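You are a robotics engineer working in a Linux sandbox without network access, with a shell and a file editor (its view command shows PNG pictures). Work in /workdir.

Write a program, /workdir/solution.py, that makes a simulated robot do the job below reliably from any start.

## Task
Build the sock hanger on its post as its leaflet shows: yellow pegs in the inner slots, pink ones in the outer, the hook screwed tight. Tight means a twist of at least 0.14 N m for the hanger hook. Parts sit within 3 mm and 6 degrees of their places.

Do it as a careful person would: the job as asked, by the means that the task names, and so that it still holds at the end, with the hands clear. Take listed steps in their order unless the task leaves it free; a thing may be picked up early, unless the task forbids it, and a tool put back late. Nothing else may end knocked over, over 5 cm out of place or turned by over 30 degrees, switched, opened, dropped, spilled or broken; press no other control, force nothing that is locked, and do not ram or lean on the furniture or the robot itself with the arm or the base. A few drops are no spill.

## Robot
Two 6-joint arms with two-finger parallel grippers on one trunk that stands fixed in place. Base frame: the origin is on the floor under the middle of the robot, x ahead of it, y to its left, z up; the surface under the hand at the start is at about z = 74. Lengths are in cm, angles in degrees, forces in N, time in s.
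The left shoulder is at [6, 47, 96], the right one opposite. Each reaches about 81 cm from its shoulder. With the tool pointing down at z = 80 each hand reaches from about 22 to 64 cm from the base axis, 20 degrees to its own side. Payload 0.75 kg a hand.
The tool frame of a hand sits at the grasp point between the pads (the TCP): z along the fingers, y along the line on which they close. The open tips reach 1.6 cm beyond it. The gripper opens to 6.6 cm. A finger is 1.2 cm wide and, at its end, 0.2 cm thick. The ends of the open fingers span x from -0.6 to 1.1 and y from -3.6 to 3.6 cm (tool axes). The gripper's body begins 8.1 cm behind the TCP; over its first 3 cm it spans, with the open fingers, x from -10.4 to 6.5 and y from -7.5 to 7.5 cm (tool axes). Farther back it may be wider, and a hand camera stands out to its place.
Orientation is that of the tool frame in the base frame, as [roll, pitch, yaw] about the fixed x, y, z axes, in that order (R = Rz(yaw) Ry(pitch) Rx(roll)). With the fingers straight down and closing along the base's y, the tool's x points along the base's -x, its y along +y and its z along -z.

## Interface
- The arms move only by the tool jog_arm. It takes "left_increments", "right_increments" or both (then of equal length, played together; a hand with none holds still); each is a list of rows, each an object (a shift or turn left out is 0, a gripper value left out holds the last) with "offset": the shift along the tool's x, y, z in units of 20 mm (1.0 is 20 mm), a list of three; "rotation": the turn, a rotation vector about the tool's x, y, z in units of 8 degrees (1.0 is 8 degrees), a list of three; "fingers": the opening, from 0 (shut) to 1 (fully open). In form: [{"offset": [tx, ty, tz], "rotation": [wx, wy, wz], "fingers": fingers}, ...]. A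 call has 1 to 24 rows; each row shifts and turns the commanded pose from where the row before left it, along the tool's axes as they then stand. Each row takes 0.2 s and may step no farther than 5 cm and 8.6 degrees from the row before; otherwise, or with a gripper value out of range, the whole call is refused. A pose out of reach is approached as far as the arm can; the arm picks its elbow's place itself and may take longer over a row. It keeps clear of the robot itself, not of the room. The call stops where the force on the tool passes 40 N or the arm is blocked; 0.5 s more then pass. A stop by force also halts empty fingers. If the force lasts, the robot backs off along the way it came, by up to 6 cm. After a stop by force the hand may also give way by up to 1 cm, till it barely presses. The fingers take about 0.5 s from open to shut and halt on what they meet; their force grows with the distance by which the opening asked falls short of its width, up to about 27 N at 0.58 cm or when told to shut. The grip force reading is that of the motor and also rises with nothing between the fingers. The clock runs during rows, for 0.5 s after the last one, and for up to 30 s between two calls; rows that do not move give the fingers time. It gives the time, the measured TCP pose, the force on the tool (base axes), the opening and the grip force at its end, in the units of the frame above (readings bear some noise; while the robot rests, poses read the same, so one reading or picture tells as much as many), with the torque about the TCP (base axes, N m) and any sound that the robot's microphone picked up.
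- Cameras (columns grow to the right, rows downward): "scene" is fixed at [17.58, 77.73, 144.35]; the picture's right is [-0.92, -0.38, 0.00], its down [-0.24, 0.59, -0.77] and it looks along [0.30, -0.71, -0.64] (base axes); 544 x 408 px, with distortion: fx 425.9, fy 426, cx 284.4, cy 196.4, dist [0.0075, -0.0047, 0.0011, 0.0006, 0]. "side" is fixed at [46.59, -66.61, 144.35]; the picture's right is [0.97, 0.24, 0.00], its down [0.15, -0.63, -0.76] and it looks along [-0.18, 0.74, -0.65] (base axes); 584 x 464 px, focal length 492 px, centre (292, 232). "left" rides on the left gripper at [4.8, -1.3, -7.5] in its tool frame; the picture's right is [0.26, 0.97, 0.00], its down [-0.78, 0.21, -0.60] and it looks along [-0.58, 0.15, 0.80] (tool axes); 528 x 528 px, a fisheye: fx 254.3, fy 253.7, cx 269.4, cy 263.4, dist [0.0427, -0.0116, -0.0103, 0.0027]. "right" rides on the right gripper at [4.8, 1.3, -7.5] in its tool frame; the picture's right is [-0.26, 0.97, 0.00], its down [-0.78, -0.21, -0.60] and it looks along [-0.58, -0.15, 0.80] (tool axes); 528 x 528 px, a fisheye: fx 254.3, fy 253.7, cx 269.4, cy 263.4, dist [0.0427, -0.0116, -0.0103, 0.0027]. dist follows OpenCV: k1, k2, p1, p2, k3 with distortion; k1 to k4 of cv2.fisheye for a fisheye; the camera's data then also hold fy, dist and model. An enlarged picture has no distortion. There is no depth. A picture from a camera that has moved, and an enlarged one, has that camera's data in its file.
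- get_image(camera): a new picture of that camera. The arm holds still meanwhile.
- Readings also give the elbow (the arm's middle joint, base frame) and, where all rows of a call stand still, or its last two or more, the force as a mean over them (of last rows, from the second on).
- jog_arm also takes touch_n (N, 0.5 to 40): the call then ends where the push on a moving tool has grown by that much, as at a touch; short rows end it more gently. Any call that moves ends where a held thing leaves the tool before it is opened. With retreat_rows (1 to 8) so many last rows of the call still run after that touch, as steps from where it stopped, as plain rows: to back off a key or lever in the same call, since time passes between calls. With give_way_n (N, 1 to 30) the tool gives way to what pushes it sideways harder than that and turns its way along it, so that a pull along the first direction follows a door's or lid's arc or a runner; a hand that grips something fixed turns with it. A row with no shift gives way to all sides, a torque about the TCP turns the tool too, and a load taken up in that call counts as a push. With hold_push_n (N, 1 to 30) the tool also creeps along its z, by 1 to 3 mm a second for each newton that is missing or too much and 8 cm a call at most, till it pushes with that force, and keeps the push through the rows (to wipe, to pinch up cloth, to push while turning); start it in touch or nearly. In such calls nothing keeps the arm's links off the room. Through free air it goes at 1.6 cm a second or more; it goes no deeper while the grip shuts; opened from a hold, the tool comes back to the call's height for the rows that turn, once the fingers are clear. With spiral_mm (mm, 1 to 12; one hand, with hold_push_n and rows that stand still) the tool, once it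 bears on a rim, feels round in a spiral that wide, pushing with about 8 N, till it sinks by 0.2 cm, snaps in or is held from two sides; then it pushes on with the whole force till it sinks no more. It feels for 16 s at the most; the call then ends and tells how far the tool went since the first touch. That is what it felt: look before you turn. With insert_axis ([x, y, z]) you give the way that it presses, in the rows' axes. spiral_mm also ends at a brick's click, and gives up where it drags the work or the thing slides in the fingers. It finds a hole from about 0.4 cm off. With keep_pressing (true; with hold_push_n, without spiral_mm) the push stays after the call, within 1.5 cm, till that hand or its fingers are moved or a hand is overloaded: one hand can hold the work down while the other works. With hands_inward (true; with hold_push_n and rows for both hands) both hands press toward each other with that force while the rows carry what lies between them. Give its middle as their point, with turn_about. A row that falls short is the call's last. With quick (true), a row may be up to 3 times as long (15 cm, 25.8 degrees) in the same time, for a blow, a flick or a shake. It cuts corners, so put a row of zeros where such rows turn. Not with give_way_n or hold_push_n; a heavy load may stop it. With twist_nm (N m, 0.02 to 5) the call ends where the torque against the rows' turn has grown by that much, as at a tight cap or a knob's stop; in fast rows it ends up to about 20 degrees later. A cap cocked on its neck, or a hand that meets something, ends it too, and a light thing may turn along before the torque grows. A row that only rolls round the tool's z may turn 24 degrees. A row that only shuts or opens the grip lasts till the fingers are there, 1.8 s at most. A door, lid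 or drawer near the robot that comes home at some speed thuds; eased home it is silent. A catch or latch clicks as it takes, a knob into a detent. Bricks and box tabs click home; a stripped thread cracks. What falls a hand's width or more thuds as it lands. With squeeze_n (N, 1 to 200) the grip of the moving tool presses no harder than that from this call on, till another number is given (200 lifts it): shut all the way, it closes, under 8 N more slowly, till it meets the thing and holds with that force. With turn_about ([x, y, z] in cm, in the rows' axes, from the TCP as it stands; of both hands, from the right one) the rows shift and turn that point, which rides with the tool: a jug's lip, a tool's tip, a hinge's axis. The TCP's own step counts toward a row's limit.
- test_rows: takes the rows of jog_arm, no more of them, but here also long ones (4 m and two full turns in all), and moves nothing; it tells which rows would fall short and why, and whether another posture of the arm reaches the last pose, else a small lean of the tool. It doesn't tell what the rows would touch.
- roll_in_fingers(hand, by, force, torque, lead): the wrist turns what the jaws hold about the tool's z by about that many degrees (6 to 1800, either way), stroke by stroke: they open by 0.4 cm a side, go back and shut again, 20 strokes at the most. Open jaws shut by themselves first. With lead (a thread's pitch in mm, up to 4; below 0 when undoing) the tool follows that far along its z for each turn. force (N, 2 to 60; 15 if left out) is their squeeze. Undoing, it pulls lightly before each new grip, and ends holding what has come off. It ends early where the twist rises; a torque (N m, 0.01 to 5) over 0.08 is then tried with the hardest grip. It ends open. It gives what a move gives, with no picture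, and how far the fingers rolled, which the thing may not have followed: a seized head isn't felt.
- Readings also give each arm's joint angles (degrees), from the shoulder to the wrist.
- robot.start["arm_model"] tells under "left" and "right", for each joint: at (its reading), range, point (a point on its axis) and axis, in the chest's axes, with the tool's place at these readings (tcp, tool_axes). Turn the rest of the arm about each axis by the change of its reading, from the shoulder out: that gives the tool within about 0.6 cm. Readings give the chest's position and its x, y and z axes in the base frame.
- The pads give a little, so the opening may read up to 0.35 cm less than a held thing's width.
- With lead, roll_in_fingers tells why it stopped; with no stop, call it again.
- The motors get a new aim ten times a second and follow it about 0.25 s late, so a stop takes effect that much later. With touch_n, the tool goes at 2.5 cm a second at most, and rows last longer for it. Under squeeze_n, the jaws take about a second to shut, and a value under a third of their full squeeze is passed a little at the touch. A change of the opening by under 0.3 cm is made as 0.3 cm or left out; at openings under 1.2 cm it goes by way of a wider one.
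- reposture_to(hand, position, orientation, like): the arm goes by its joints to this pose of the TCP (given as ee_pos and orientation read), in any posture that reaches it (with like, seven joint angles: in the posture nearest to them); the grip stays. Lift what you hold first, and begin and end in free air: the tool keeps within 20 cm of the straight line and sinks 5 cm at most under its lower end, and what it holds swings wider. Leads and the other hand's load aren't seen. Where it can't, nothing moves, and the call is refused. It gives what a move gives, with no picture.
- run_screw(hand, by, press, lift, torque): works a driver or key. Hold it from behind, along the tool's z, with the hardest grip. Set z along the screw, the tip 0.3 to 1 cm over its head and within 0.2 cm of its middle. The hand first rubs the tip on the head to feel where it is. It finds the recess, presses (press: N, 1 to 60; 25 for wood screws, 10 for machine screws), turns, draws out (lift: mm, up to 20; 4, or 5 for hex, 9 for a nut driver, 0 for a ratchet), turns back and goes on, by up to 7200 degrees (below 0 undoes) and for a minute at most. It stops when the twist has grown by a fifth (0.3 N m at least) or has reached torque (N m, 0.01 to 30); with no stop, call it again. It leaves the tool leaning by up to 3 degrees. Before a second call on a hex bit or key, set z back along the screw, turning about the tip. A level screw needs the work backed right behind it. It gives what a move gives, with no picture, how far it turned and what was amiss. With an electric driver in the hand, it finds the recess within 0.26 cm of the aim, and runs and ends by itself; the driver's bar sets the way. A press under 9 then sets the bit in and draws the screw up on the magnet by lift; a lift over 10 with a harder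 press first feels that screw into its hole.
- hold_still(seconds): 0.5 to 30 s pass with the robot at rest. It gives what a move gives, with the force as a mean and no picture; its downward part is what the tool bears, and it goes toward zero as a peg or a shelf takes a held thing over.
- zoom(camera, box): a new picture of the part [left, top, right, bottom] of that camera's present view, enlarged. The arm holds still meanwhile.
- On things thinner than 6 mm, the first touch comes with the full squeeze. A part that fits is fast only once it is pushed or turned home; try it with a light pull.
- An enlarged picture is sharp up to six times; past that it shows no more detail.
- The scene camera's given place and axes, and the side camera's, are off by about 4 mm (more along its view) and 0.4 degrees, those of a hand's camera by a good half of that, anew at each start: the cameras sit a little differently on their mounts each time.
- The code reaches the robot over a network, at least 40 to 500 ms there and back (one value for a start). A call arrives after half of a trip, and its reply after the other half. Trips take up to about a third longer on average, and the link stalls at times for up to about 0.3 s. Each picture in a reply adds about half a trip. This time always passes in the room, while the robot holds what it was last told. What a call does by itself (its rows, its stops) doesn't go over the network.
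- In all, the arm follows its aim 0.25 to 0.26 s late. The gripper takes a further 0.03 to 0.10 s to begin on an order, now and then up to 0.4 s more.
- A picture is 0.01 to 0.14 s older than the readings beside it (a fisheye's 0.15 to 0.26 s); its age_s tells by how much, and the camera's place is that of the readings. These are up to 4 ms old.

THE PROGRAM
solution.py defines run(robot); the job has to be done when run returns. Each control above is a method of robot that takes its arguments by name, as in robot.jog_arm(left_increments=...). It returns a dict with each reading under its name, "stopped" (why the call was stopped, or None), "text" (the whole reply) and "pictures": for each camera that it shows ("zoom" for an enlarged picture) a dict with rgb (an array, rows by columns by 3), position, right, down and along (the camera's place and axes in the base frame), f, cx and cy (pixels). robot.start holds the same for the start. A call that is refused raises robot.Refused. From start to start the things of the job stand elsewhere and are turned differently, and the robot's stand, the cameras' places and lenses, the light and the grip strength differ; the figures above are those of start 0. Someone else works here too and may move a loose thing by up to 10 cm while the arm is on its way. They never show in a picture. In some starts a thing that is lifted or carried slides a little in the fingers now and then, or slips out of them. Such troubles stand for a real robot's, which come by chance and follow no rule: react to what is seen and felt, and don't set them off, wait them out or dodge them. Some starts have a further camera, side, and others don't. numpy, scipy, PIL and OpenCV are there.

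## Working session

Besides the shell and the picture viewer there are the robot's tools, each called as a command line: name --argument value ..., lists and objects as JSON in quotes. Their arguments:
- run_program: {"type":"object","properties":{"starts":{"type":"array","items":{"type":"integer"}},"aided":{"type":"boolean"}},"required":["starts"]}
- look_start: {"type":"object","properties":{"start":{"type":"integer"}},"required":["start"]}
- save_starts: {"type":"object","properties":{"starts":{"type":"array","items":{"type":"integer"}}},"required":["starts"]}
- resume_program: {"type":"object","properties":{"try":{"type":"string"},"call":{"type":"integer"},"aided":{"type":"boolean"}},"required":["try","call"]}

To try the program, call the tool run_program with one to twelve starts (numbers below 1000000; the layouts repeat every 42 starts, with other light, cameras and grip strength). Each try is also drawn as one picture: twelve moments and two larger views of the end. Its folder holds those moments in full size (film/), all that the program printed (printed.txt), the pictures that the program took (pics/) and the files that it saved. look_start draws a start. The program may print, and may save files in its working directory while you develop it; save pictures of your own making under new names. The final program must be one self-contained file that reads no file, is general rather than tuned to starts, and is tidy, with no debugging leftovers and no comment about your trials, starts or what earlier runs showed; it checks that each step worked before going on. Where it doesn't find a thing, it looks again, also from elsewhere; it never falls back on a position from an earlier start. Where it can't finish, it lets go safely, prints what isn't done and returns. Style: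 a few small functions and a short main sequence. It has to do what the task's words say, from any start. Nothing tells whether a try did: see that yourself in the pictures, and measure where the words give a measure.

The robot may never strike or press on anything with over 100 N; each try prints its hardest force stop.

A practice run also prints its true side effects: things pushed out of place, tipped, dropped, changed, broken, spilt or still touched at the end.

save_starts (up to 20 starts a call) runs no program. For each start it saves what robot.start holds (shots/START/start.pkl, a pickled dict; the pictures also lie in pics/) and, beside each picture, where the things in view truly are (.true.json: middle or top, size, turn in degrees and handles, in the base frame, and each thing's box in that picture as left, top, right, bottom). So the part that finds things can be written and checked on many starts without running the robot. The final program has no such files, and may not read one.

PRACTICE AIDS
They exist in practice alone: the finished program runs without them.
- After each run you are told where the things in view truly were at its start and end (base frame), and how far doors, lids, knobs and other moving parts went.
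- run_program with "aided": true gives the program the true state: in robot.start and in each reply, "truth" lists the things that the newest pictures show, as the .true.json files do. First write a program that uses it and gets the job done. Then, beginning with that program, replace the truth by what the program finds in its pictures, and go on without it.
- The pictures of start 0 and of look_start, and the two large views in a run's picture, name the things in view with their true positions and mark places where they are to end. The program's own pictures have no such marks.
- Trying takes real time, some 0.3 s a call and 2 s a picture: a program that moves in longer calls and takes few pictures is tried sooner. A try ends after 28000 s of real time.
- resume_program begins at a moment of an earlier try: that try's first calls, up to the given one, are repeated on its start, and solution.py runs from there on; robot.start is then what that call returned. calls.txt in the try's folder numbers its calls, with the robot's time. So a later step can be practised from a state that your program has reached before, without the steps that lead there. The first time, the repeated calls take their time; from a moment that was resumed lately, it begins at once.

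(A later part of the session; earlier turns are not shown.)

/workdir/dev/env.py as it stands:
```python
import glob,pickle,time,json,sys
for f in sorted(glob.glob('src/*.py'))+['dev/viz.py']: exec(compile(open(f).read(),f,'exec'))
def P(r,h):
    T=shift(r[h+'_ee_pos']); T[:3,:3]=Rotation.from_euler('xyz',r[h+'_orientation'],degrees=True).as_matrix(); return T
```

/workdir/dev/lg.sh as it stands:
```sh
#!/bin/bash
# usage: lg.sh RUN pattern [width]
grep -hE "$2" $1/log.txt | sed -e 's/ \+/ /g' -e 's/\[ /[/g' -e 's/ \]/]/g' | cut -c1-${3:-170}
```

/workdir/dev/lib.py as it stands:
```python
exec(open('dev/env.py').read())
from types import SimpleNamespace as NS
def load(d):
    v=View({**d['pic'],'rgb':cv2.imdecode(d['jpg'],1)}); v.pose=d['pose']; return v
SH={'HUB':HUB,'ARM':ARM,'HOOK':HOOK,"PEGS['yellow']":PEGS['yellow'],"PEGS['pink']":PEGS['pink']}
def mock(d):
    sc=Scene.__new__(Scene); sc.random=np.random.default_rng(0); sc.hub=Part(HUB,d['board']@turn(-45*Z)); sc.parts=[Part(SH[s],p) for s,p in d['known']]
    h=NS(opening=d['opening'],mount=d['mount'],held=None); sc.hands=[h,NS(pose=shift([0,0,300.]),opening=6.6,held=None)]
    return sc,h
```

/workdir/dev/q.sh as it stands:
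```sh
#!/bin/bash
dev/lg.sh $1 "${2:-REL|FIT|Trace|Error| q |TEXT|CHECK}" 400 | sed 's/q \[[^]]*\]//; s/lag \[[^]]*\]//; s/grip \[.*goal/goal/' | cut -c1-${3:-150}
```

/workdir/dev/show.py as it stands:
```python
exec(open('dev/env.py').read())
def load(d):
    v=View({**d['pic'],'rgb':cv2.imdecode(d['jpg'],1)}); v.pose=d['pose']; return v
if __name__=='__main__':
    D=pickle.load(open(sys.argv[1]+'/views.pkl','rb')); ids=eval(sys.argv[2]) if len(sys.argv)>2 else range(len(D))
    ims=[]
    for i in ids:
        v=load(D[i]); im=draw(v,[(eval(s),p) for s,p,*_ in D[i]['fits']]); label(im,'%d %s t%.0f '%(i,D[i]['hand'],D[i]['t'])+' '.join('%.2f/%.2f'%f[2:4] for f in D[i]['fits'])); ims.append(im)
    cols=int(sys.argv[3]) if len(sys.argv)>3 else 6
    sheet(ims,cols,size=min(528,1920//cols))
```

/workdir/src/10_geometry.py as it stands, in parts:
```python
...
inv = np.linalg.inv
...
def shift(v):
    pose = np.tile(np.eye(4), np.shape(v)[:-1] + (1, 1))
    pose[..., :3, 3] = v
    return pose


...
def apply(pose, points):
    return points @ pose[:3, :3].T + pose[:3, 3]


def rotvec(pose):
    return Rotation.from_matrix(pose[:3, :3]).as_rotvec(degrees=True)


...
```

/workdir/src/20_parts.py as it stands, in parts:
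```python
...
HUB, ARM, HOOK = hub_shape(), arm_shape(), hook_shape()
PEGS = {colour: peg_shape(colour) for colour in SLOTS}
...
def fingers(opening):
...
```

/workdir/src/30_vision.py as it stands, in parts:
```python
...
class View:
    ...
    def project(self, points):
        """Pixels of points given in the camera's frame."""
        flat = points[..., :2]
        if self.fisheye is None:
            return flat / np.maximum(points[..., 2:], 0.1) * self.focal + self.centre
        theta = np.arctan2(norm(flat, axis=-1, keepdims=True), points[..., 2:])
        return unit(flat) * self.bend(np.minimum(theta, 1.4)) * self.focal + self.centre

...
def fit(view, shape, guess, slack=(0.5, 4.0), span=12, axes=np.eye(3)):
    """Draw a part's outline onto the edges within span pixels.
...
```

```bash
cd /workdir; dev/q.sh runs/030_start0 "REL|FIT|Trace|Error|Trouble|CHECK|locate|File" 230
```

```text
 0.0 REL PLAN 0.25000035762786865 right [0.33 0. 1.8] [0. 180. 0.] 1.4 [13.2 0. 1.] [0. 0. 180.]
 161.5 locate PEGS['pink'] n 3 m 0.74 s 0.49 mid [39.35 -15.01 78.74] moved [0.01 -0.03 -0.74] [-0.9 -0.2 -0.2] 
 164.8 locate PEGS['pink'] n 15 m 0.70 s 0.60 mid [39.37 -14.56 79.09] moved [0.02 0.45 0.36] [12. -1.6 0.6] 
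 170.0 locate PEGS['pink'] n 3 m 0.69 s 0.74 mid [39.57 -14.81 86.34] moved [-0.01 -0.16 -0.21] [-8.4 1.6 -0.1] 
 170.0 CHECKPOINT 100 
 173.2 locate PEGS['pink'] n 3 m 0.68 s 0.73 mid [31.31 -3.67 90.78] moved [0.14 0.07 -0.27] [-0.4 0.1 -1.7] 
 173.2 locate ARM n 3 m 0.79 s 0.54 mid [33.64 0.33 83.59] moved [-0.28 0.13 -0.38] [1. -4.4 0.1] 
 173.2 REL [0.8 -0.5 8.37] [15. 4.3 -2.2] goal [30.01 -3.31 84.76] [1. -4.4 0.1]
 173.2 FIT past [0. 0.48] h 2.44 F [-1.6, -4.2, -0.9]
 176.4 locate PEGS['pink'] n 3 m 0.73 s 0.73 mid [30.15 -3.85 88.79] moved [0.01 -0.05 0.01] [-0.3 0.3 -0.4] 
 176.4 locate ARM n 3 m 0.75 s 0.49 mid [33.6 0.25 83.85] moved [-0.33 0.04 -0.12] [1.7 -2.6 0.2] 
 176.4 REL [-0.01 0.24 6.08] [10.9 -0.2 -0.5] goal [30.01 -3.41 85.09] [1.7 -2.6 0.2]
 176.4 FIT past [-0. -0.25] h 0.18 F [3.2, 4.3, -0.1]
 179.5 locate PEGS['pink'] n 3 m 0.74 s 0.74 mid [30.78 -4.34 88.06] moved [0.01 -0.06 -0.04] [-0.3 0.1 0.] 
 179.5 locate ARM n 3 m 0.75 s 0.47 mid [33.62 0.29 83.7] moved [-0.31 0.09 -0.28] [1.3 -4.1 0.2] 
 179.5 REL [0.03 -0.43 5.58] [14.3 1.1 -0.1] goal [30. -3.36 84.85] [1.3 -4.1 0.2]
 179.5 FIT past [0. 0.42] h -0.34 F [1.2, 2.0, 0.0]
 184.9 locate PEGS['pink'] n 3 m 0.74 s 0.58 mid [30.04 -3.58 87.11] moved [0.07 -0.05 -0.02] [0.7 -0.3 -0.3] 
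 184.9 locate ARM n 3 m 0.64 s 0.39 mid [34.15 0.57 83.33] moved [0.23 0.36 -0.65] [0.5 -2.6 -0.4] 
 184.9 REL [-0.49 -0.06 4.84] [-0.4 -2.4 0.3] goal [30.53 -3.03 84.64] [0.5 -2.6 -0.4]
 184.9 FIT past [-0. 0.06] h -0.96 F [-2.5, -3.6, -0.4]
 184.9 REL enter True [('pink p', [30.2, -3.6, 87.4], 3)]
 184.9 CHECKPOINT 110 
 186.9 locate PEGS['pink'] n 3 m 0.73 s 0.50 mid [30.32 -3.18 86.22] moved [0.02 -0.04 0.02] [0.3 -0.4 -0.1] 
 186.9 locate ARM n 3 m 0.76 s 0.47 mid [33.61 0.2 83.49] moved [-0.32 -0.01 -0.48] [2.9 -4.6 -0.1] 
 186.9 REL [0.44 -0.06 3.98] [-0.4 2.6 -0.1] goal [29.97 -3.47 84.52] [2.9 -4.6 -0.1]
 186.9 FIT past [0. 0.06] h -1.82 F [-3.1, -5.1, 0.3]
 186.9 REL true -2 [('pink p', [30.5, -3.2, 86.5], 2)]
 188.9 locate PEGS['pink'] n 3 m 0.73 s 0.43 mid [30.33 -3.51 85.35] moved [0.06 -0.02 -0.03] [0.3 -0.1 0.] 
 188.9 locate ARM n 3 m 0.58 s 0.45 mid [34.54 0.85 83.08] moved [0.62 0.65 -0.89] [0.7 -2.4 -0.4] 
 188.9 REL [-0.68 -0.08 3.34] [0. -3.9 0.1] goal [30.93 -2.75 84.38] [0.7 -2.4 -0.4]
 188.9 FIT past [-0. 0.08] h -2.46 F [4.3, 6.4, -0.3]
 188.9 REL true -3 [('pink p', [30.5, -3.6, 85.6], 3)]
 188.9 CHECKPOINT 114 
 192.2 locate PEGS['pink'] n 15 m 0.46 s 0.84 mid [28.87 -4.49 87.54] moved [-1.53 -1.09 4.37] [-8.7 -4. -0.9] REJECTED
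 192.2 locate ARM n 3 m 0.58 s 0.77 mid [34.05 0.56 83.6] moved [0.12 0.36 -0.37] [-1.2 -1. -0.2] 
 192.2 REL true [('pink p', [30.7, -3.4, 82.0], 6)]
 192.2 REL PLAN 0.3445262312889099 right [-0.02 0. 1.96] [0. 165. 0.] 1.4 [7.8 0. 1.] [0. 0. 180.]
 196.3 locate PEGS['yellow'] n 3 m 0.77 s 0.45 mid [39.25 -20.17 78.97] moved [-0.15 -0.19 -0.5] [-1.3 0.8 -0.] 
 200.6 locate PEGS['yellow'] n 15 m 0.73 s 0.42 mid [39.46 -20.37 78.91] moved [0.21 -0.2 -0.06] [-5.3 -3.2 -0.6] 
 211.2 locate PEGS['yellow'] n 15 m 0.67 s 0.81 mid [39.05 -20.07 85.8] moved [0.13 0.53 -0.23] [9.3 0.2 -1.3] 
 211.2 CHECKPOINT 131 
 219.0 locate PEGS['yellow'] n 3 m 0.69 s 0.82 mid [34.49 -0.08 90.77] moved [0.05 -0.02 -0.02] [0.1 0.1 -0.4] 
 219.0 locate ARM n 3 m 0.72 s 0.59 mid [33.57 0.17 83.42] moved [-0.36 -0.03 -0.55] [2. -0.2 0.5] 
 219.0 REL [0.2 0.08 8.26] [11.9 2.1 -1.3] goal [33.8 0.37 84.93] [2. -0.2 0.5]
 219.0 FIT past [0. -0.09] h 2.35 F [-1.5, -2.5, -0.6]
 221.9 locate PEGS['yellow'] n 3 m 0.68 s 0.82 mid [34.07 -0.16 88.96] moved [0.01 -0.08 0.04] [-0.1 0.3 -0.3] 
 221.9 locate ARM n 3 m 0.66 s 0.49 mid [33.83 0.43 83.52] moved [-0.1 0.22 -0.46] [2.6 0.2 0.6] 
 221.9 REL [-0.44 0.41 6.34] [12.3 0.4 -0.4] goal [34.08 0.61 85.03] [2.6 0.2 0.6]
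 221.9 FIT past [-0. -0.42] h 0.44 F [1.9, 3.1, -1.3]
 225.3 locate PEGS['yellow'] n 3 m 0.67 s 0.82 mid [34.75 -0.4 87.87] moved [-0.01 -0.05 -0.01] [-0.2 0.4 -0.] 
 225.3 locate ARM n 3 m 0.68 s 0.51 mid [33.52 0.13 82.73] moved [-0.41 -0.08 -1.24] [1.6 -2. 1.1] 
 225.3 REL [0.3 -0.29 6.05] [15.9 1.1 -0.6] goal [33.7 0.34 84.25] [1.6 -2. 1.1]
 225.3 FIT past [0. 0.27] h 0.11 F [3.3, 2.8, 3.7]
 225.3 REL enter False [('yellow', [35.2, -0.5, 88.2], 15), ('pink p', [30.7, -3.4, 81.5], 9)]
 225.3 CHECKPOINT 139 
 228.3 locate PEGS['yellow'] n 3 m 0.74 s 0.80 mid [34.17 0.34 87.54] moved [-0.06 -0.23 0.04] [-3.1 1. 0.] 
 228.3 locate ARM n 3 m 0.62 s 0.50 mid [33.84 0.37 83.32] moved [-0.09 0.17 -0.65] [0.4 -0. -0.3] 
 228.3 REL [-0.01 -0.3 5.07] [-1.8 -1.3 1.2] goal [34.08 0.61 84.83] [0.4 -0. -0.3]
 228.3 FIT past [-0. 0.3] h -0.71 F [-3.2, -6.6, 11.9]
 228.3 REL true -2 [('yellow', [34.4, 0.2, 87.8], 2), ('pink p', [30.7, -3.3, 80.7], 13)]
 230.0 locate PEGS['yellow'] n 3 m 0.71 s 0.77 mid [34.68 0.72 87.4] moved [-0.13 -0.27 0.04] [-4.2 2.6 -0.2] 
 230.0 locate ARM n 3 m 0.62 s 0.53 mid [33.61 0.16 82.64] moved [-0.31 -0.05 -1.33] [0.6 -0.3 -0.1] 
 230.0 REL [0.67 -0.36 5.57] [-0.8 3.1 -0.6] goal [33.85 0.39 84.15] [0.6 -0.3 -0.1]
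 230.0 FIT past [0. 0.36] h -0.22 F [-1.9, -3.3, 14.3]
 230.0 REL true -3 [('yellow', [34.8, 0.5, 87.7], 9), ('pink p', [30.7, -3.3, 80.5], 14)]
 232.2 locate PEGS['yellow'] n 15 m 0.69 s 0.76 mid [34.75 0.67 87.39] moved [-0.17 -0.34 0.14] [-1.8 0.7 -1.5] 
 232.2 locate ARM n 3 m 0.55 s 0.45 mid [33.73 0.25 82.62] moved [-0.2 0.05 -1.35] [0.7 -0.2 0.3] REJECTED
 232.2 REL [1.02 -0.36 5.57] [0.1 -2.2 -1.8] goal [33.85 0.39 84.15] [0.6 -0.3 -0.1]
 232.2 FIT past [0. 0.36] h -0.23 F [1.7, 2.0, 17.5]
 232.2 REL true -4 [('yellow', [34.8, 0.4, 87.6], 10), ('pink p', [30.7, -3.2, 80.3], 15)]
 236.4 locate PEGS['yellow'] n 15 m 0.69 s 0.62 mid [36.63 2.56 84.63] moved [1.96 1.92 0.57] [31.9 -29.4 -0.2] 
 236.4 locate ARM n 3 m 0.38 s 0.55 mid [34.01 0.37 83.49] moved [0.08 0.17 -0.48] [0.3 -0.1 0.7] REJECTED
 236.4 REL [6. -0.31 3.81] [1.7 -45.3 -0.3] goal [33.85 0.39 84.15] [0.6 -0.3 -0.1]
 236.4 FIT past [0. 0.31] h -2.01 F [1.1, 1.7, 5.3]
 236.4 REL true -5 [('yellow', [33.7, -0.9, 85.8], 56), ('pink p', [30.6, -3.3, 80.9], 12)]
 236.4 Traceback (most recent call last):
 File "solution.py", line 1256, in run
 hand.line_to(f.tool(0,0,h),0.4); f.look(); say('REL true',h,pegs())
 File "solution.py", line 601, in line_to
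 raise Trouble(f"the {self.name} hand can't go straight there")
<run_path>.Trouble: the right hand can't go straight there
```

```bash
cd /workdir; python dev/show.py runs/030_start0 "range(0,18)" 6
```

```text
(no output)
```

View /workdir/a.png

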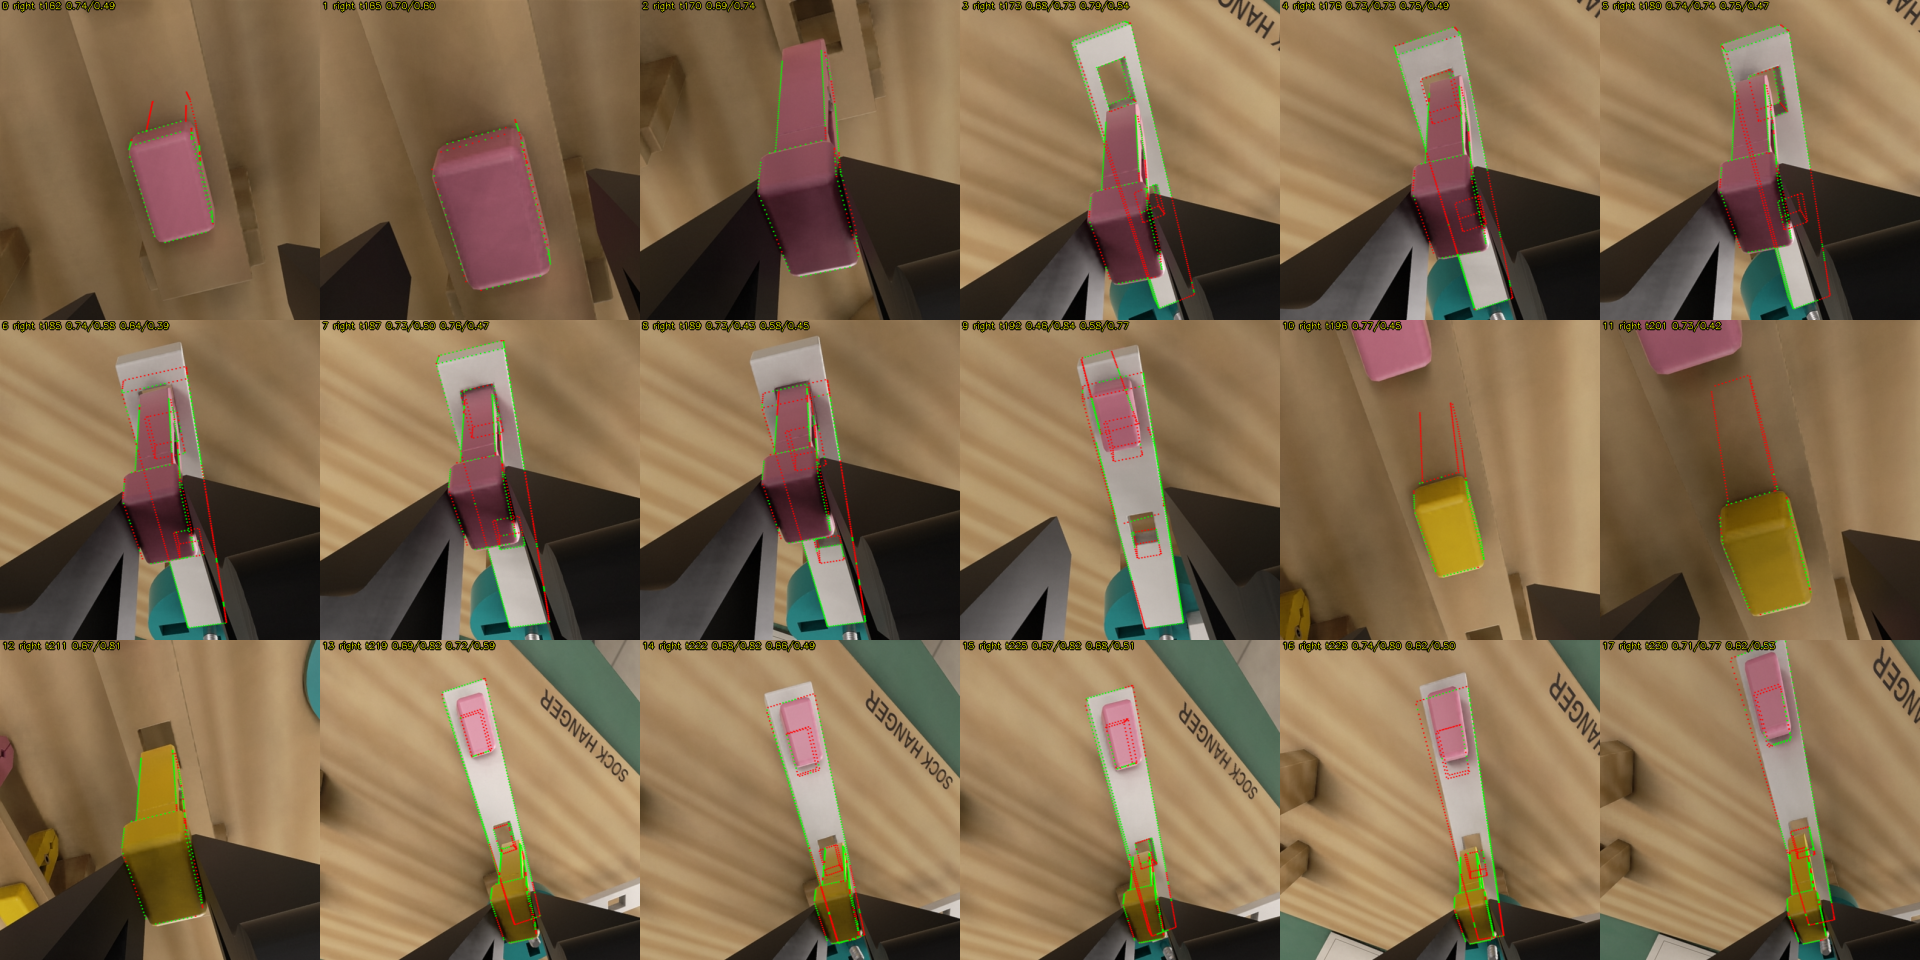

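```bash
cd /workdir
dev/lg.sh runs/030_start0 " q |LOOK" 200 | sed -n '6,60p' | sed 's/lag \[[^]]*\]//' | cut -c1-150
python - <<'E'
import json,numpy as np,glob
out=[]
for s in range(42):
    f=glob.glob(f'shots/{s}/pics/*scene*.true.json')[0]; t=json.load(open(f)); t=t if isinstance(t,list) else t.get('things',t)
    for o in t:
        if 'hub' in o['name']: c=np.array(o['centre'][:2]); out.append((s,c[0],c[1],round(np.hypot(*(c-[6,47]))),round(np.hypot(*(c-[6,-47])))))
print(out)
E
```

```text
 164.8 LOOK 1 right call 96
 166.5 r 4 q [41. 26. 99. 10. 46. -57.] p [39.21 -15.07 83.12] err [-0.04 -0.05 -0.05]  F [3.9, 2.9, -1.7] [-0.1, 0.1, 0.04] w 2.99 
 167.4 r 1 q [41. 26. 99. 10. 46. -57.] p [39.23 -15.1 83.14] err [-0.02 -0.08 -0.04]  F [3.2, 2.4, -0.5] [-0.01, 0.06, 0.04] w 1.3 
 170.0 r 10 q [41. 20. 94. 8. 58. -54.] p [39.45 -15.1 90.64] err [0.2 -0.07 0.16]  F [0.4, 0.9, -2.8] [0.1, -0.08, -0.02] w 1.3 
 170.0 LOOK 2 right call 100
 173.2 r 12 q [55. 22. 81. 10. 67. 7.] p [31.71 -4.48 95.25] err [0.22 0.25 0.05]  F [-1.6, -4.2, -0.9] [0.07, -0.11, -0.02] w 1.3 
 173.2 LOOK 3 right call 102
 175.2 r 6 q [57. 20. 89. 8. 57. 7.] p [30.47 -4.73 93.22] err [0.3 0. -0.11]  F [2.4, 3.6, -0.5] [-0.04, 0.04, -0.03] w 1.3 
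 176.4 r 3 q [58. 19. 90. 8. 57. 7.] p [30.21 -4.75 93.22] err [0.04 -0.02 -0.11]  F [3.2, 4.3, -0.1] [-0.06, 0.11, 0.01] w 1.3 
 176.4 LOOK 4 right call 105
 177.8 r 3 q [56. 20. 91. 11. 56. 4.] p [30.39 -4.87 92.67] err [-0.09 0.03 0.07]  F [-0.4, 0.1, 1.5] [-0.13, 0.04, 0.04] w 1.3 
 179.5 r 6 q [55. 20. 91. 11. 56. 3.] p [31. -5.3 92.49] err [0.04 0.06 -0.07]  F [1.2, 2.0, 0.0] [-0.04, -0.04, -0.02] w 1.3 
 179.5 LOOK 5 right call 108
 184.9 r 23 q [64. 22. 88. -8. 58. 20.] p [29.32 -3.83 91.61] err [-0.03 0.03 0.07]  F [-2.5, -3.6, -0.4] [0.16, -0.03, 0.01] w 1.3 
 184.9 LOOK 6 right call 110
 186.9 r 6 q [64. 25. 85. -7. 61. 18.] p [29.76 -3.33 90.69] err [-0.18 -0.1 0.06]  F [-3.1, -5.1, 0.3] [0.02, -0.01, 0.0] w 1.3 
 186.9 LOOK 7 right call 112
 188.9 r 6 q [64. 23. 90. -8. 54. 20.] p [29.61 -3.87 89.8] err [0.31 -0.03 0.36]  F [4.3, 6.4, -0.3] [0.04, -0.06, -0.05] w 1.3 
 188.9 LOOK 8 right call 114
 190.0 r 1 q [64. 23. 91. -8. 54. 20.] p [29.25 -3.87 89.58] err [-0.05 -0.03 0.14]  F [1.9, 3.4, -0.5] [0.02, 0.02, -0.01] w 2.41 
 192.2 r 8 q [65. 18. 89. -8. 61. 20.] p [28.32 -4.61 94.53] err [0.04 -0.03 0.09]  F [-0.2, 0.9, -2.5] [0.12, -0.1, 0.09] w 2.41 
 192.2 LOOK 9 right call 117
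 194.1 r 1 q [65. 18. 89. -8. 61. 20.] p [28.29 -4.65 94.69] err [0.02 -0.07 0.25]  F [0.5, 0.2, -2.5] [0.13, -0.1, 0.06] w 2.99 
 196.3 r 8 q [31. 14. 107. 17. 52. -68.] p [39.23 -21.33 89.03] err [-0.18 -0.04 0.47]  F [5.1, 2.2, -1.3] [-0.09, 0.07, 0.06] w 2.99 
 196.3 LOOK 10 right call 120
 198.2 r 6 q [33. 20. 107. 17. 48. -68.] p [39.03 -20.39 84.77] err [-0.31 0.06 0.08]  F [-1.1, -0.8, 0.9] [0.01, 0.1, 0.01] w 2.99 
 199.4 r 3 q [33. 20. 107. 17. 48. -68.] p [39.05 -20.5 84.49] err [-0.28 -0.05 -0.19]  F [-2.0, -1.3, 0.5] [0.02, 0.01, -0.02] w 2.99 
 200.6 r 3 q [33. 20. 106. 16. 48. -68.] p [39.31 -20.38 84.59] err [-0.02 0.07 -0.09]  F [-2.7, -1.1, 0.5] [0.08, -0.09, -0.06] w 2.99 
 200.6 LOOK 11 right call 124
 204.2 r 4 q [37. 22. 105. 7. 45. -59.] p [39.71 -19.69 83.47] err [0.42 0.2 0.33]  F [-1.7, -0.8, 0.8] [-0.05, 0.14, -0.03] w 2.99 
 205.3 r 3 q [37. 22. 105. 7. 45. -59.] p [39.68 -19.63 83.34] err [0.39 0.27 0.2]  F [-0.6, -1.3, -0.3] [0.05, -0.07, -0.01] w 2.99 
 206.5 r 3 q [37. 23. 105. 7. 45. -58.] p [39.53 -19.75 83.18] err [0.24 0.15 0.03]  F [-0.6, -0.3, 1.6] [0.01, 0.01, -0.05] w 2.99 
 207.7 r 3 q [37. 23. 106. 8. 45. -59.] p [39.3 -19.74 83.08] err [0.02 0.16 -0.06]  F [0.2, 1.1, 0.4] [0.07, -0.13, -0.01] w 2.99 
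 208.7 r 1 q [37. 23. 106. 8. 45. -59.] p [39.28 -19.77 83.06] err [-0. 0.13 -0.08]  F [1.8, 0.7, 3.6] [0.04, 0.09, -0.02] w 1.3 
 211.2 r 10 q [37. 15. 102. 6. 57. -57.] p [38.79 -20.11 90.26] err [-0.5 -0.21 -0.18]  F [1.0, 0.4, -2.0] [0.09, -0.09, 0.0] w 1.28 
 211.2 LOOK 12 right call 131
 219.0 r 15 q [53. 36. 59. 12. 79. 5.] p [35.18 -0.61 95.13] err [-0.26 0.08 -0.21]  F [-1.5, -2.5, -0.6] [-0.03, 0.0, -0.01] w 1.28 
 219.0 LOOK 13 right call 133
 220.8 r 5 q [53. 34. 66. 13. 72. 3.] p [34.67 -0.96 92.87] err [-0.17 -0.08 -0.48]  F [4.6, 6.0, -0.5] [-0.12, 0.06, 0.04] w 1.28 
 221.9 r 3 q [53. 34. 67. 14. 71. 2.] p [34.72 -0.8 93.23] err [-0.12 0.07 -0.12]  F [1.9, 3.1, -1.3] [0.02, -0.06, -0.01] w 1.28 
 221.9 LOOK 14 right call 136
 223.5 r 4 q [53. 34. 67. 15. 70. 0.] p [35.21 -0.85 92.41] err [0.04 -0.18 0.03]  F [-0.1, -0.3, 0.8] [-0.12, 0.05, 0.05] w 1.28 
 225.3 r 6 q [52. 34. 68. 15. 69. -1.] p [35.47 -1.13 92.14] err [-0.17 -0.01 -0.18]  F [3.3, 2.8, 3.7] [-0.13, 0.27, 0.05] w 1.28 
 225.3 LOOK 15 right call 139
 228.3 r 11 q [61. 35. 66. -3. 69. 12.] p [33.94 0.44 91.88] err [0.5 0.15 1.75]  F [-3.2, -6.6, 11.9] [-0.16, 0.0, -0.02] w 1.28 
 228.3 LOOK 16 right call 141
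 230.0 r 5 q [59. 35. 66. -1. 67. 12.] p [34.67 0.9 91.65] err [0.63 0.26 2.03]  F [-1.9, -3.3, 14.3] [-0.39, 0.1, 0.05] w 1.3 
 230.0 LOOK 17 right call 143
 232.2 r 7 q [59. 30. 76. -1. 54. 12.] p [34.65 0.7 91.46] err [0.91 0.36 3.58]  F [1.7, 2.0, 17.5] [-0.33, 0.1, 0.02] w 1.3 
 232.2 LOOK 18 right call 145
 236.4 r 6 q [59. 33. 79. -0. 50. 10.] p [34.62 0.62 88.1] err [0.73 0.12 1.42]  F [1.1, 1.7, 5.3] [-0.07, -0.03, -0.01] w 1.28 
 236.4 LOOK 19 right call 147
[(0, np.float64(40.2), np.float64(6.0), 53, 63), (1, np.float64(45.2), np.float64(11.0), 53, 70), (2, np.float64(50.2), np.float64(-4.0), 67, 62), (3, np.float64(45.2), np.float64(1.0), 60, 62), (4, np.float64(45.2), np.float64(-4.0), 64, 58), (5, np.float64(45.2), np.float64(1.0), 60, 62), (6, np.float64(45.2), np.float64(1.0), 60, 62), (7, np.float64(50.2), np.float64(1.0), 64, 65), (8, np.float64(55.2), np.float64(-4.0), 71, 65), (9, np.float64(50.2), np.float64(11.0), 57, 73), (10, np.float64(55.2), np.float64(1.0), 67, 69), (11, np.float64(50.2), np.float64(6.0), 60, 69), (12, np.float64(50.2), np.float64(-4.0), 67, 62), (13, np.float64(45.2), np.float64(-9.0), 68, 55), (14, np.float64(50.2), np.float64(11.0), 57, 73), (15, np.float64(40.2), np.float64(-4.0), 61, 55), (16, np.float64(45.2), np.float64(1.0), 60, 62), (17, np.float64(50.2), np.float64(-9.0), 71, 58), (18, np.float64(45.2), np.float64(6.0), 57, 66), (19, np.float64(45.2), np.float64(-4.0), 64, 58), (20, np.float64(45.2), np.float64(1.0), 60, 62), (21, np.float64(50.2), np.float64(-4.0), 67, 62), (22, np.float64(50.2), np.float64(11.0), 57, 73), (23, np.float64(45.2), np.float64(11.0), 53, 70), (24, np.float64(45.2), np.float64(6.0), 57, 66), (25, np.float64(50.2), np.float64(1.0), 64, 65), (26, np.float64(45.2), np.float64(-4.0), 64, 58),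 (27, np.float64(45.2), np.float64(6.0), 57, 66), (28, np.float64(40.2), np.float64(-4.0), 61, 55), (29, np.float64(45.2), np.float64(11.0), 53, 70), (30, np.float64(50.2), np.float64(1.0), 64, 65), (31, np.float64(45.2), np.float64(-4.0), 64, 58), (32, np.float64(45.2), np.float64(11.0), 53, 70), (33, np.float64(50.2), np.float64(1.0), 64, 65), (34, np.float64(40.2), np.float64(-4.0), 61, 55), (35, np.float64(45.2), np.float64(6.0), 57, 66), (36, np.float64(45.2), np.float64(1.0), 60, 62), (37, np.float64(45.2), np.float64(-4.0), 64, 58), (38, np.float64(45.2), np.float64(-4.0), 64, 58), (39, np.float64(45.2), np.float64(6.0), 57, 66), (40, np.float64(50.2), np.float64(-4.0), 67, 62), (41, np.float64(40.2), np.float64(-4.0), 61, 55)]
```

```bash
cd /workdir; cat > dev/u9.py <<'E'
exec(open('dev/lib.py').read())
np.set_printoptions(precision=2,suppress=True,linewidth=200)
D=pickle.load(open('runs/030_start0/views.pkl','rb')); rng=np.random.default_rng(0)
for i in (3,4,5,6,7,8,13,14,15):
    d=D[i]; v=load(d); peg=d['fits'][0]; arm=d['fits'][1]
    v.screens=[(fingers(round(d['opening'],1)),inv(d['mount']),0.06),(SH[peg[0]],peg[1],0)]
    if i>12: v.screens.append((PEGS['pink'],arm[1]@shift([13.2,0,1]),0))
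    t0=time.time(); fs=[fit(v,ARM,arm[4]@shift(rng.normal(0,0.35,3)),(0.5,2.5),rng.choice([8,12,24])) for _ in range(16)]; dt=time.time()-t0
    fs.sort(key=lambda f:-f.match); print(i,'t %.2f'%dt,[t['centre'] for t in d['truth'] if 'arm' in t['name'] and t['centre'][1]<5 and t['centre'][2]>80])
    for f in fs[:3]+fs[7:8]+fs[-1:]:
        T=d['pose']@f.pose; print('   m %.2f'%f.match,apply(T,ARM.middle),rotvec(inv(arm[4])@f.pose),'tip',apply(inv(f.pose)@peg[1],-5.8*Z))
E
python dev/u9.py
```

```text
3 t 0.26 [[34.2, 0.3, 83.7]]
   m 0.81 [33.66  0.34 83.56] [3.03 4.14 0.02] tip [12.39  0.56  3.59]
   m 0.81 [33.66  0.34 83.57] [2.99 4.13 0.02] tip [12.39  0.56  3.59]
   m 0.81 [33.66  0.34 83.56] [3.06 4.12 0.02] tip [12.39  0.57  3.59]
   m 0.80 [33.66  0.33 83.58] [ 2.92  4.09 -0.  ] tip [12.39  0.55  3.58]
   m 0.28 [33.96  0.01 83.63] [-0.16  3.89  0.11] tip [12.39 -0.11  3.53]
4 t 0.23 [[34.2, 0.3, 83.7]]
   m 0.76 [33.61  0.25 83.84] [0.86 3.18 0.2 ] tip [13.22 -0.21  1.3 ]
   m 0.76 [33.61  0.25 83.84] [0.86 3.19 0.2 ] tip [13.22 -0.21  1.3 ]
   m 0.76 [33.61  0.25 83.83] [0.88 3.19 0.2 ] tip [13.22 -0.21  1.3 ]
   m 0.71 [34.1   0.77 83.7 ] [ 0.25 -0.72  0.26] tip [14.04 -0.23  1.08]
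   m 0.19 [33.62 -0.06 83.08] [ 0.3  -0.09  2.53] tip [13.08 -0.65  1.76]
5 t 0.25 [[34.2, 0.3, 83.7]]
   m 0.78 [33.65  0.31 83.66] [2.62 4.1  0.09] tip [13.24  0.5   0.83]
   m 0.78 [33.64  0.3  83.68] [2.59 4.02 0.12] tip [13.23  0.49  0.8 ]
   m 0.78 [33.64  0.3  83.67] [2.59 4.05 0.11] tip [13.23  0.49  0.81]
   m 0.69 [33.8   0.47 83.64] [2.4  2.64 0.31] tip [13.49  0.48  0.73]
   m 0.23 [33.71  0.66 84.12] [ 0.16 -2.34 -1.32] tip [13.61  0.78 -0.2 ]
6 t 0.24 [[34.2, 0.2, 83.4]]
   m 0.77 [33.66  0.1  83.42] [1.79 5.84 0.04] tip [12.98  0.12  0.19]
   m 0.72 [33.81  0.24 83.43] [ 1.97  4.33 -0.13] tip [13.2   0.12  0.07]
   m 0.72 [33.8   0.23 83.44] [ 2.05  4.26 -0.13] tip [13.19  0.12  0.05]
   m 0.60 [34.42  0.8  83.25] [ 1.79  0.74 -0.68] tip [14.06  0.13 -0.06]
   m 0.16 [33.86  0.95 83.27] [ 0.46  2.26 -0.63] tip [13.75  0.62  0.06]
7 t 0.28 [[34.2, 0.3, 83.4]]
   m 0.77 [33.63  0.2  83.47] [ 1.53  5.49 -0.12] tip [12.77  0.1  -0.81]
   m 0.77 [33.63  0.2  83.47] [ 1.53  5.48 -0.12] tip [12.77  0.1  -0.81]
   m 0.65 [34.23  0.74 83.29] [ 1.47  1.96 -0.67] tip [13.54  0.1  -0.88]
   m 0.62 [34.46  0.95 83.25] [ 1.52  0.53 -0.86] tip [13.84  0.1  -0.97]
   m 0.22 [34.28  0.48 84.74] [ 0.25 -0.14  2.05] tip [13.36 -0.37 -2.52]
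8 t 0.22 [[34.3, 0.1, 83.2]]
   m 0.65 [34.58  0.87 83.03] [ 1.56  2.49 -0.42] tip [13.92  0.12 -1.42]
   m 0.64 [34.28  0.6  83.12] [ 1.68  3.84 -0.19] tip [13.54  0.11 -1.39]
   m 0.64 [34.28  0.6  83.12] [ 1.69  3.84 -0.19] tip [13.55  0.11 -1.39]
   m 0.61 [34.39  0.7  83.09] [ 1.59  3.28 -0.28] tip [13.68  0.12 -1.41]
   m 0.19 [34.44  0.31 84.2 ] [ 0.51 -0.5   1.8 ] tip [13.35 -0.37 -2.87]
13 t 0.30 [[34.2, 0.2, 83.3]]
   m 0.74 [33.58  0.19 83.45] [-1.49  4.05  0.27] tip [ 7.45 -0.06  3.37]
   m 0.74 [33.57  0.19 83.42] [-1.51  4.22  0.26] tip [ 7.44 -0.05  3.39]
   m 0.73 [33.57  0.18 83.41] [-1.37  4.35  0.23] tip [ 7.43 -0.05  3.41]
   m 0.73 [33.56  0.18 83.37] [-1.33  3.91  0.28] tip [ 7.45 -0.04  3.45]
   m 0.19 [34.88 -0.02 84.08] [-0.11  0.3  -2.34] tip [ 8.52 -1.02  2.78]
14 t 0.27 [[34.2, 0.2, 83.3]]
   m 0.72 [33.6   0.17 83.77] [-2.91  4.15  0.34] tip [ 7.84 -0.39  1.27]
   m 0.71 [33.57  0.16 83.63] [-2.67  3.48  0.4 ] tip [ 7.83 -0.38  1.41]
   m 0.71 [33.57  0.16 83.59] [-2.51  3.38  0.4 ] tip [ 7.83 -0.37  1.45]
   m 0.66 [33.92  0.54 83.54] [-2.8   0.94  0.67] tip [ 8.43 -0.37  1.52]
   m 0.19 [34.69  0.43 83.99] [-0.71  0.15 -0.71] tip [ 8.93 -0.91  1.07]
15 t 0.29 [[34.2, 0.1, 83.1]]
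   m 0.78 [33.57  0.13 82.9 ] [0.31 6.22 0.34] tip [7.46 0.29 1.04]
   m 0.78 [33.57  0.13 82.89] [0.29 6.19 0.36] tip [7.46 0.29 1.04]
   m 0.78 [33.56  0.13 82.87] [0.33 6.03 0.39] tip [7.46 0.29 1.06]
   m 0.76 [33.54  0.14 82.8 ] [0.3  5.12 0.61] tip [7.47 0.31 1.15]
   m 0.21 [33.76  0.57 83.17] [-1.49  1.1  -1.6 ] tip [8.03 0.41 0.84]
```

```bash
cd /workdir; cat > dev/u10.py <<'E'
exec(open('dev/lib.py').read())
D=pickle.load(open('runs/030_start0/views.pkl','rb'))
ims=[]
for i in (14,15,16,4,5,6):
    v=load(D[i]); c=v.project(apply(D[i]['fits'][0][1],-5.8*Z)).astype(int); r=60
    im=v.rgb[c[1]-r:c[1]+r,c[0]-r:c[0]+r]; ims.append(cv2.resize(im,(480,480),interpolation=cv2.INTER_CUBIC))
cv2.imwrite('a.png',np.vstack([np.hstack(ims[:3]),np.hstack(ims[3:])])[...,::-1])
E
python dev/u10.py
```

```text
(no output)
```

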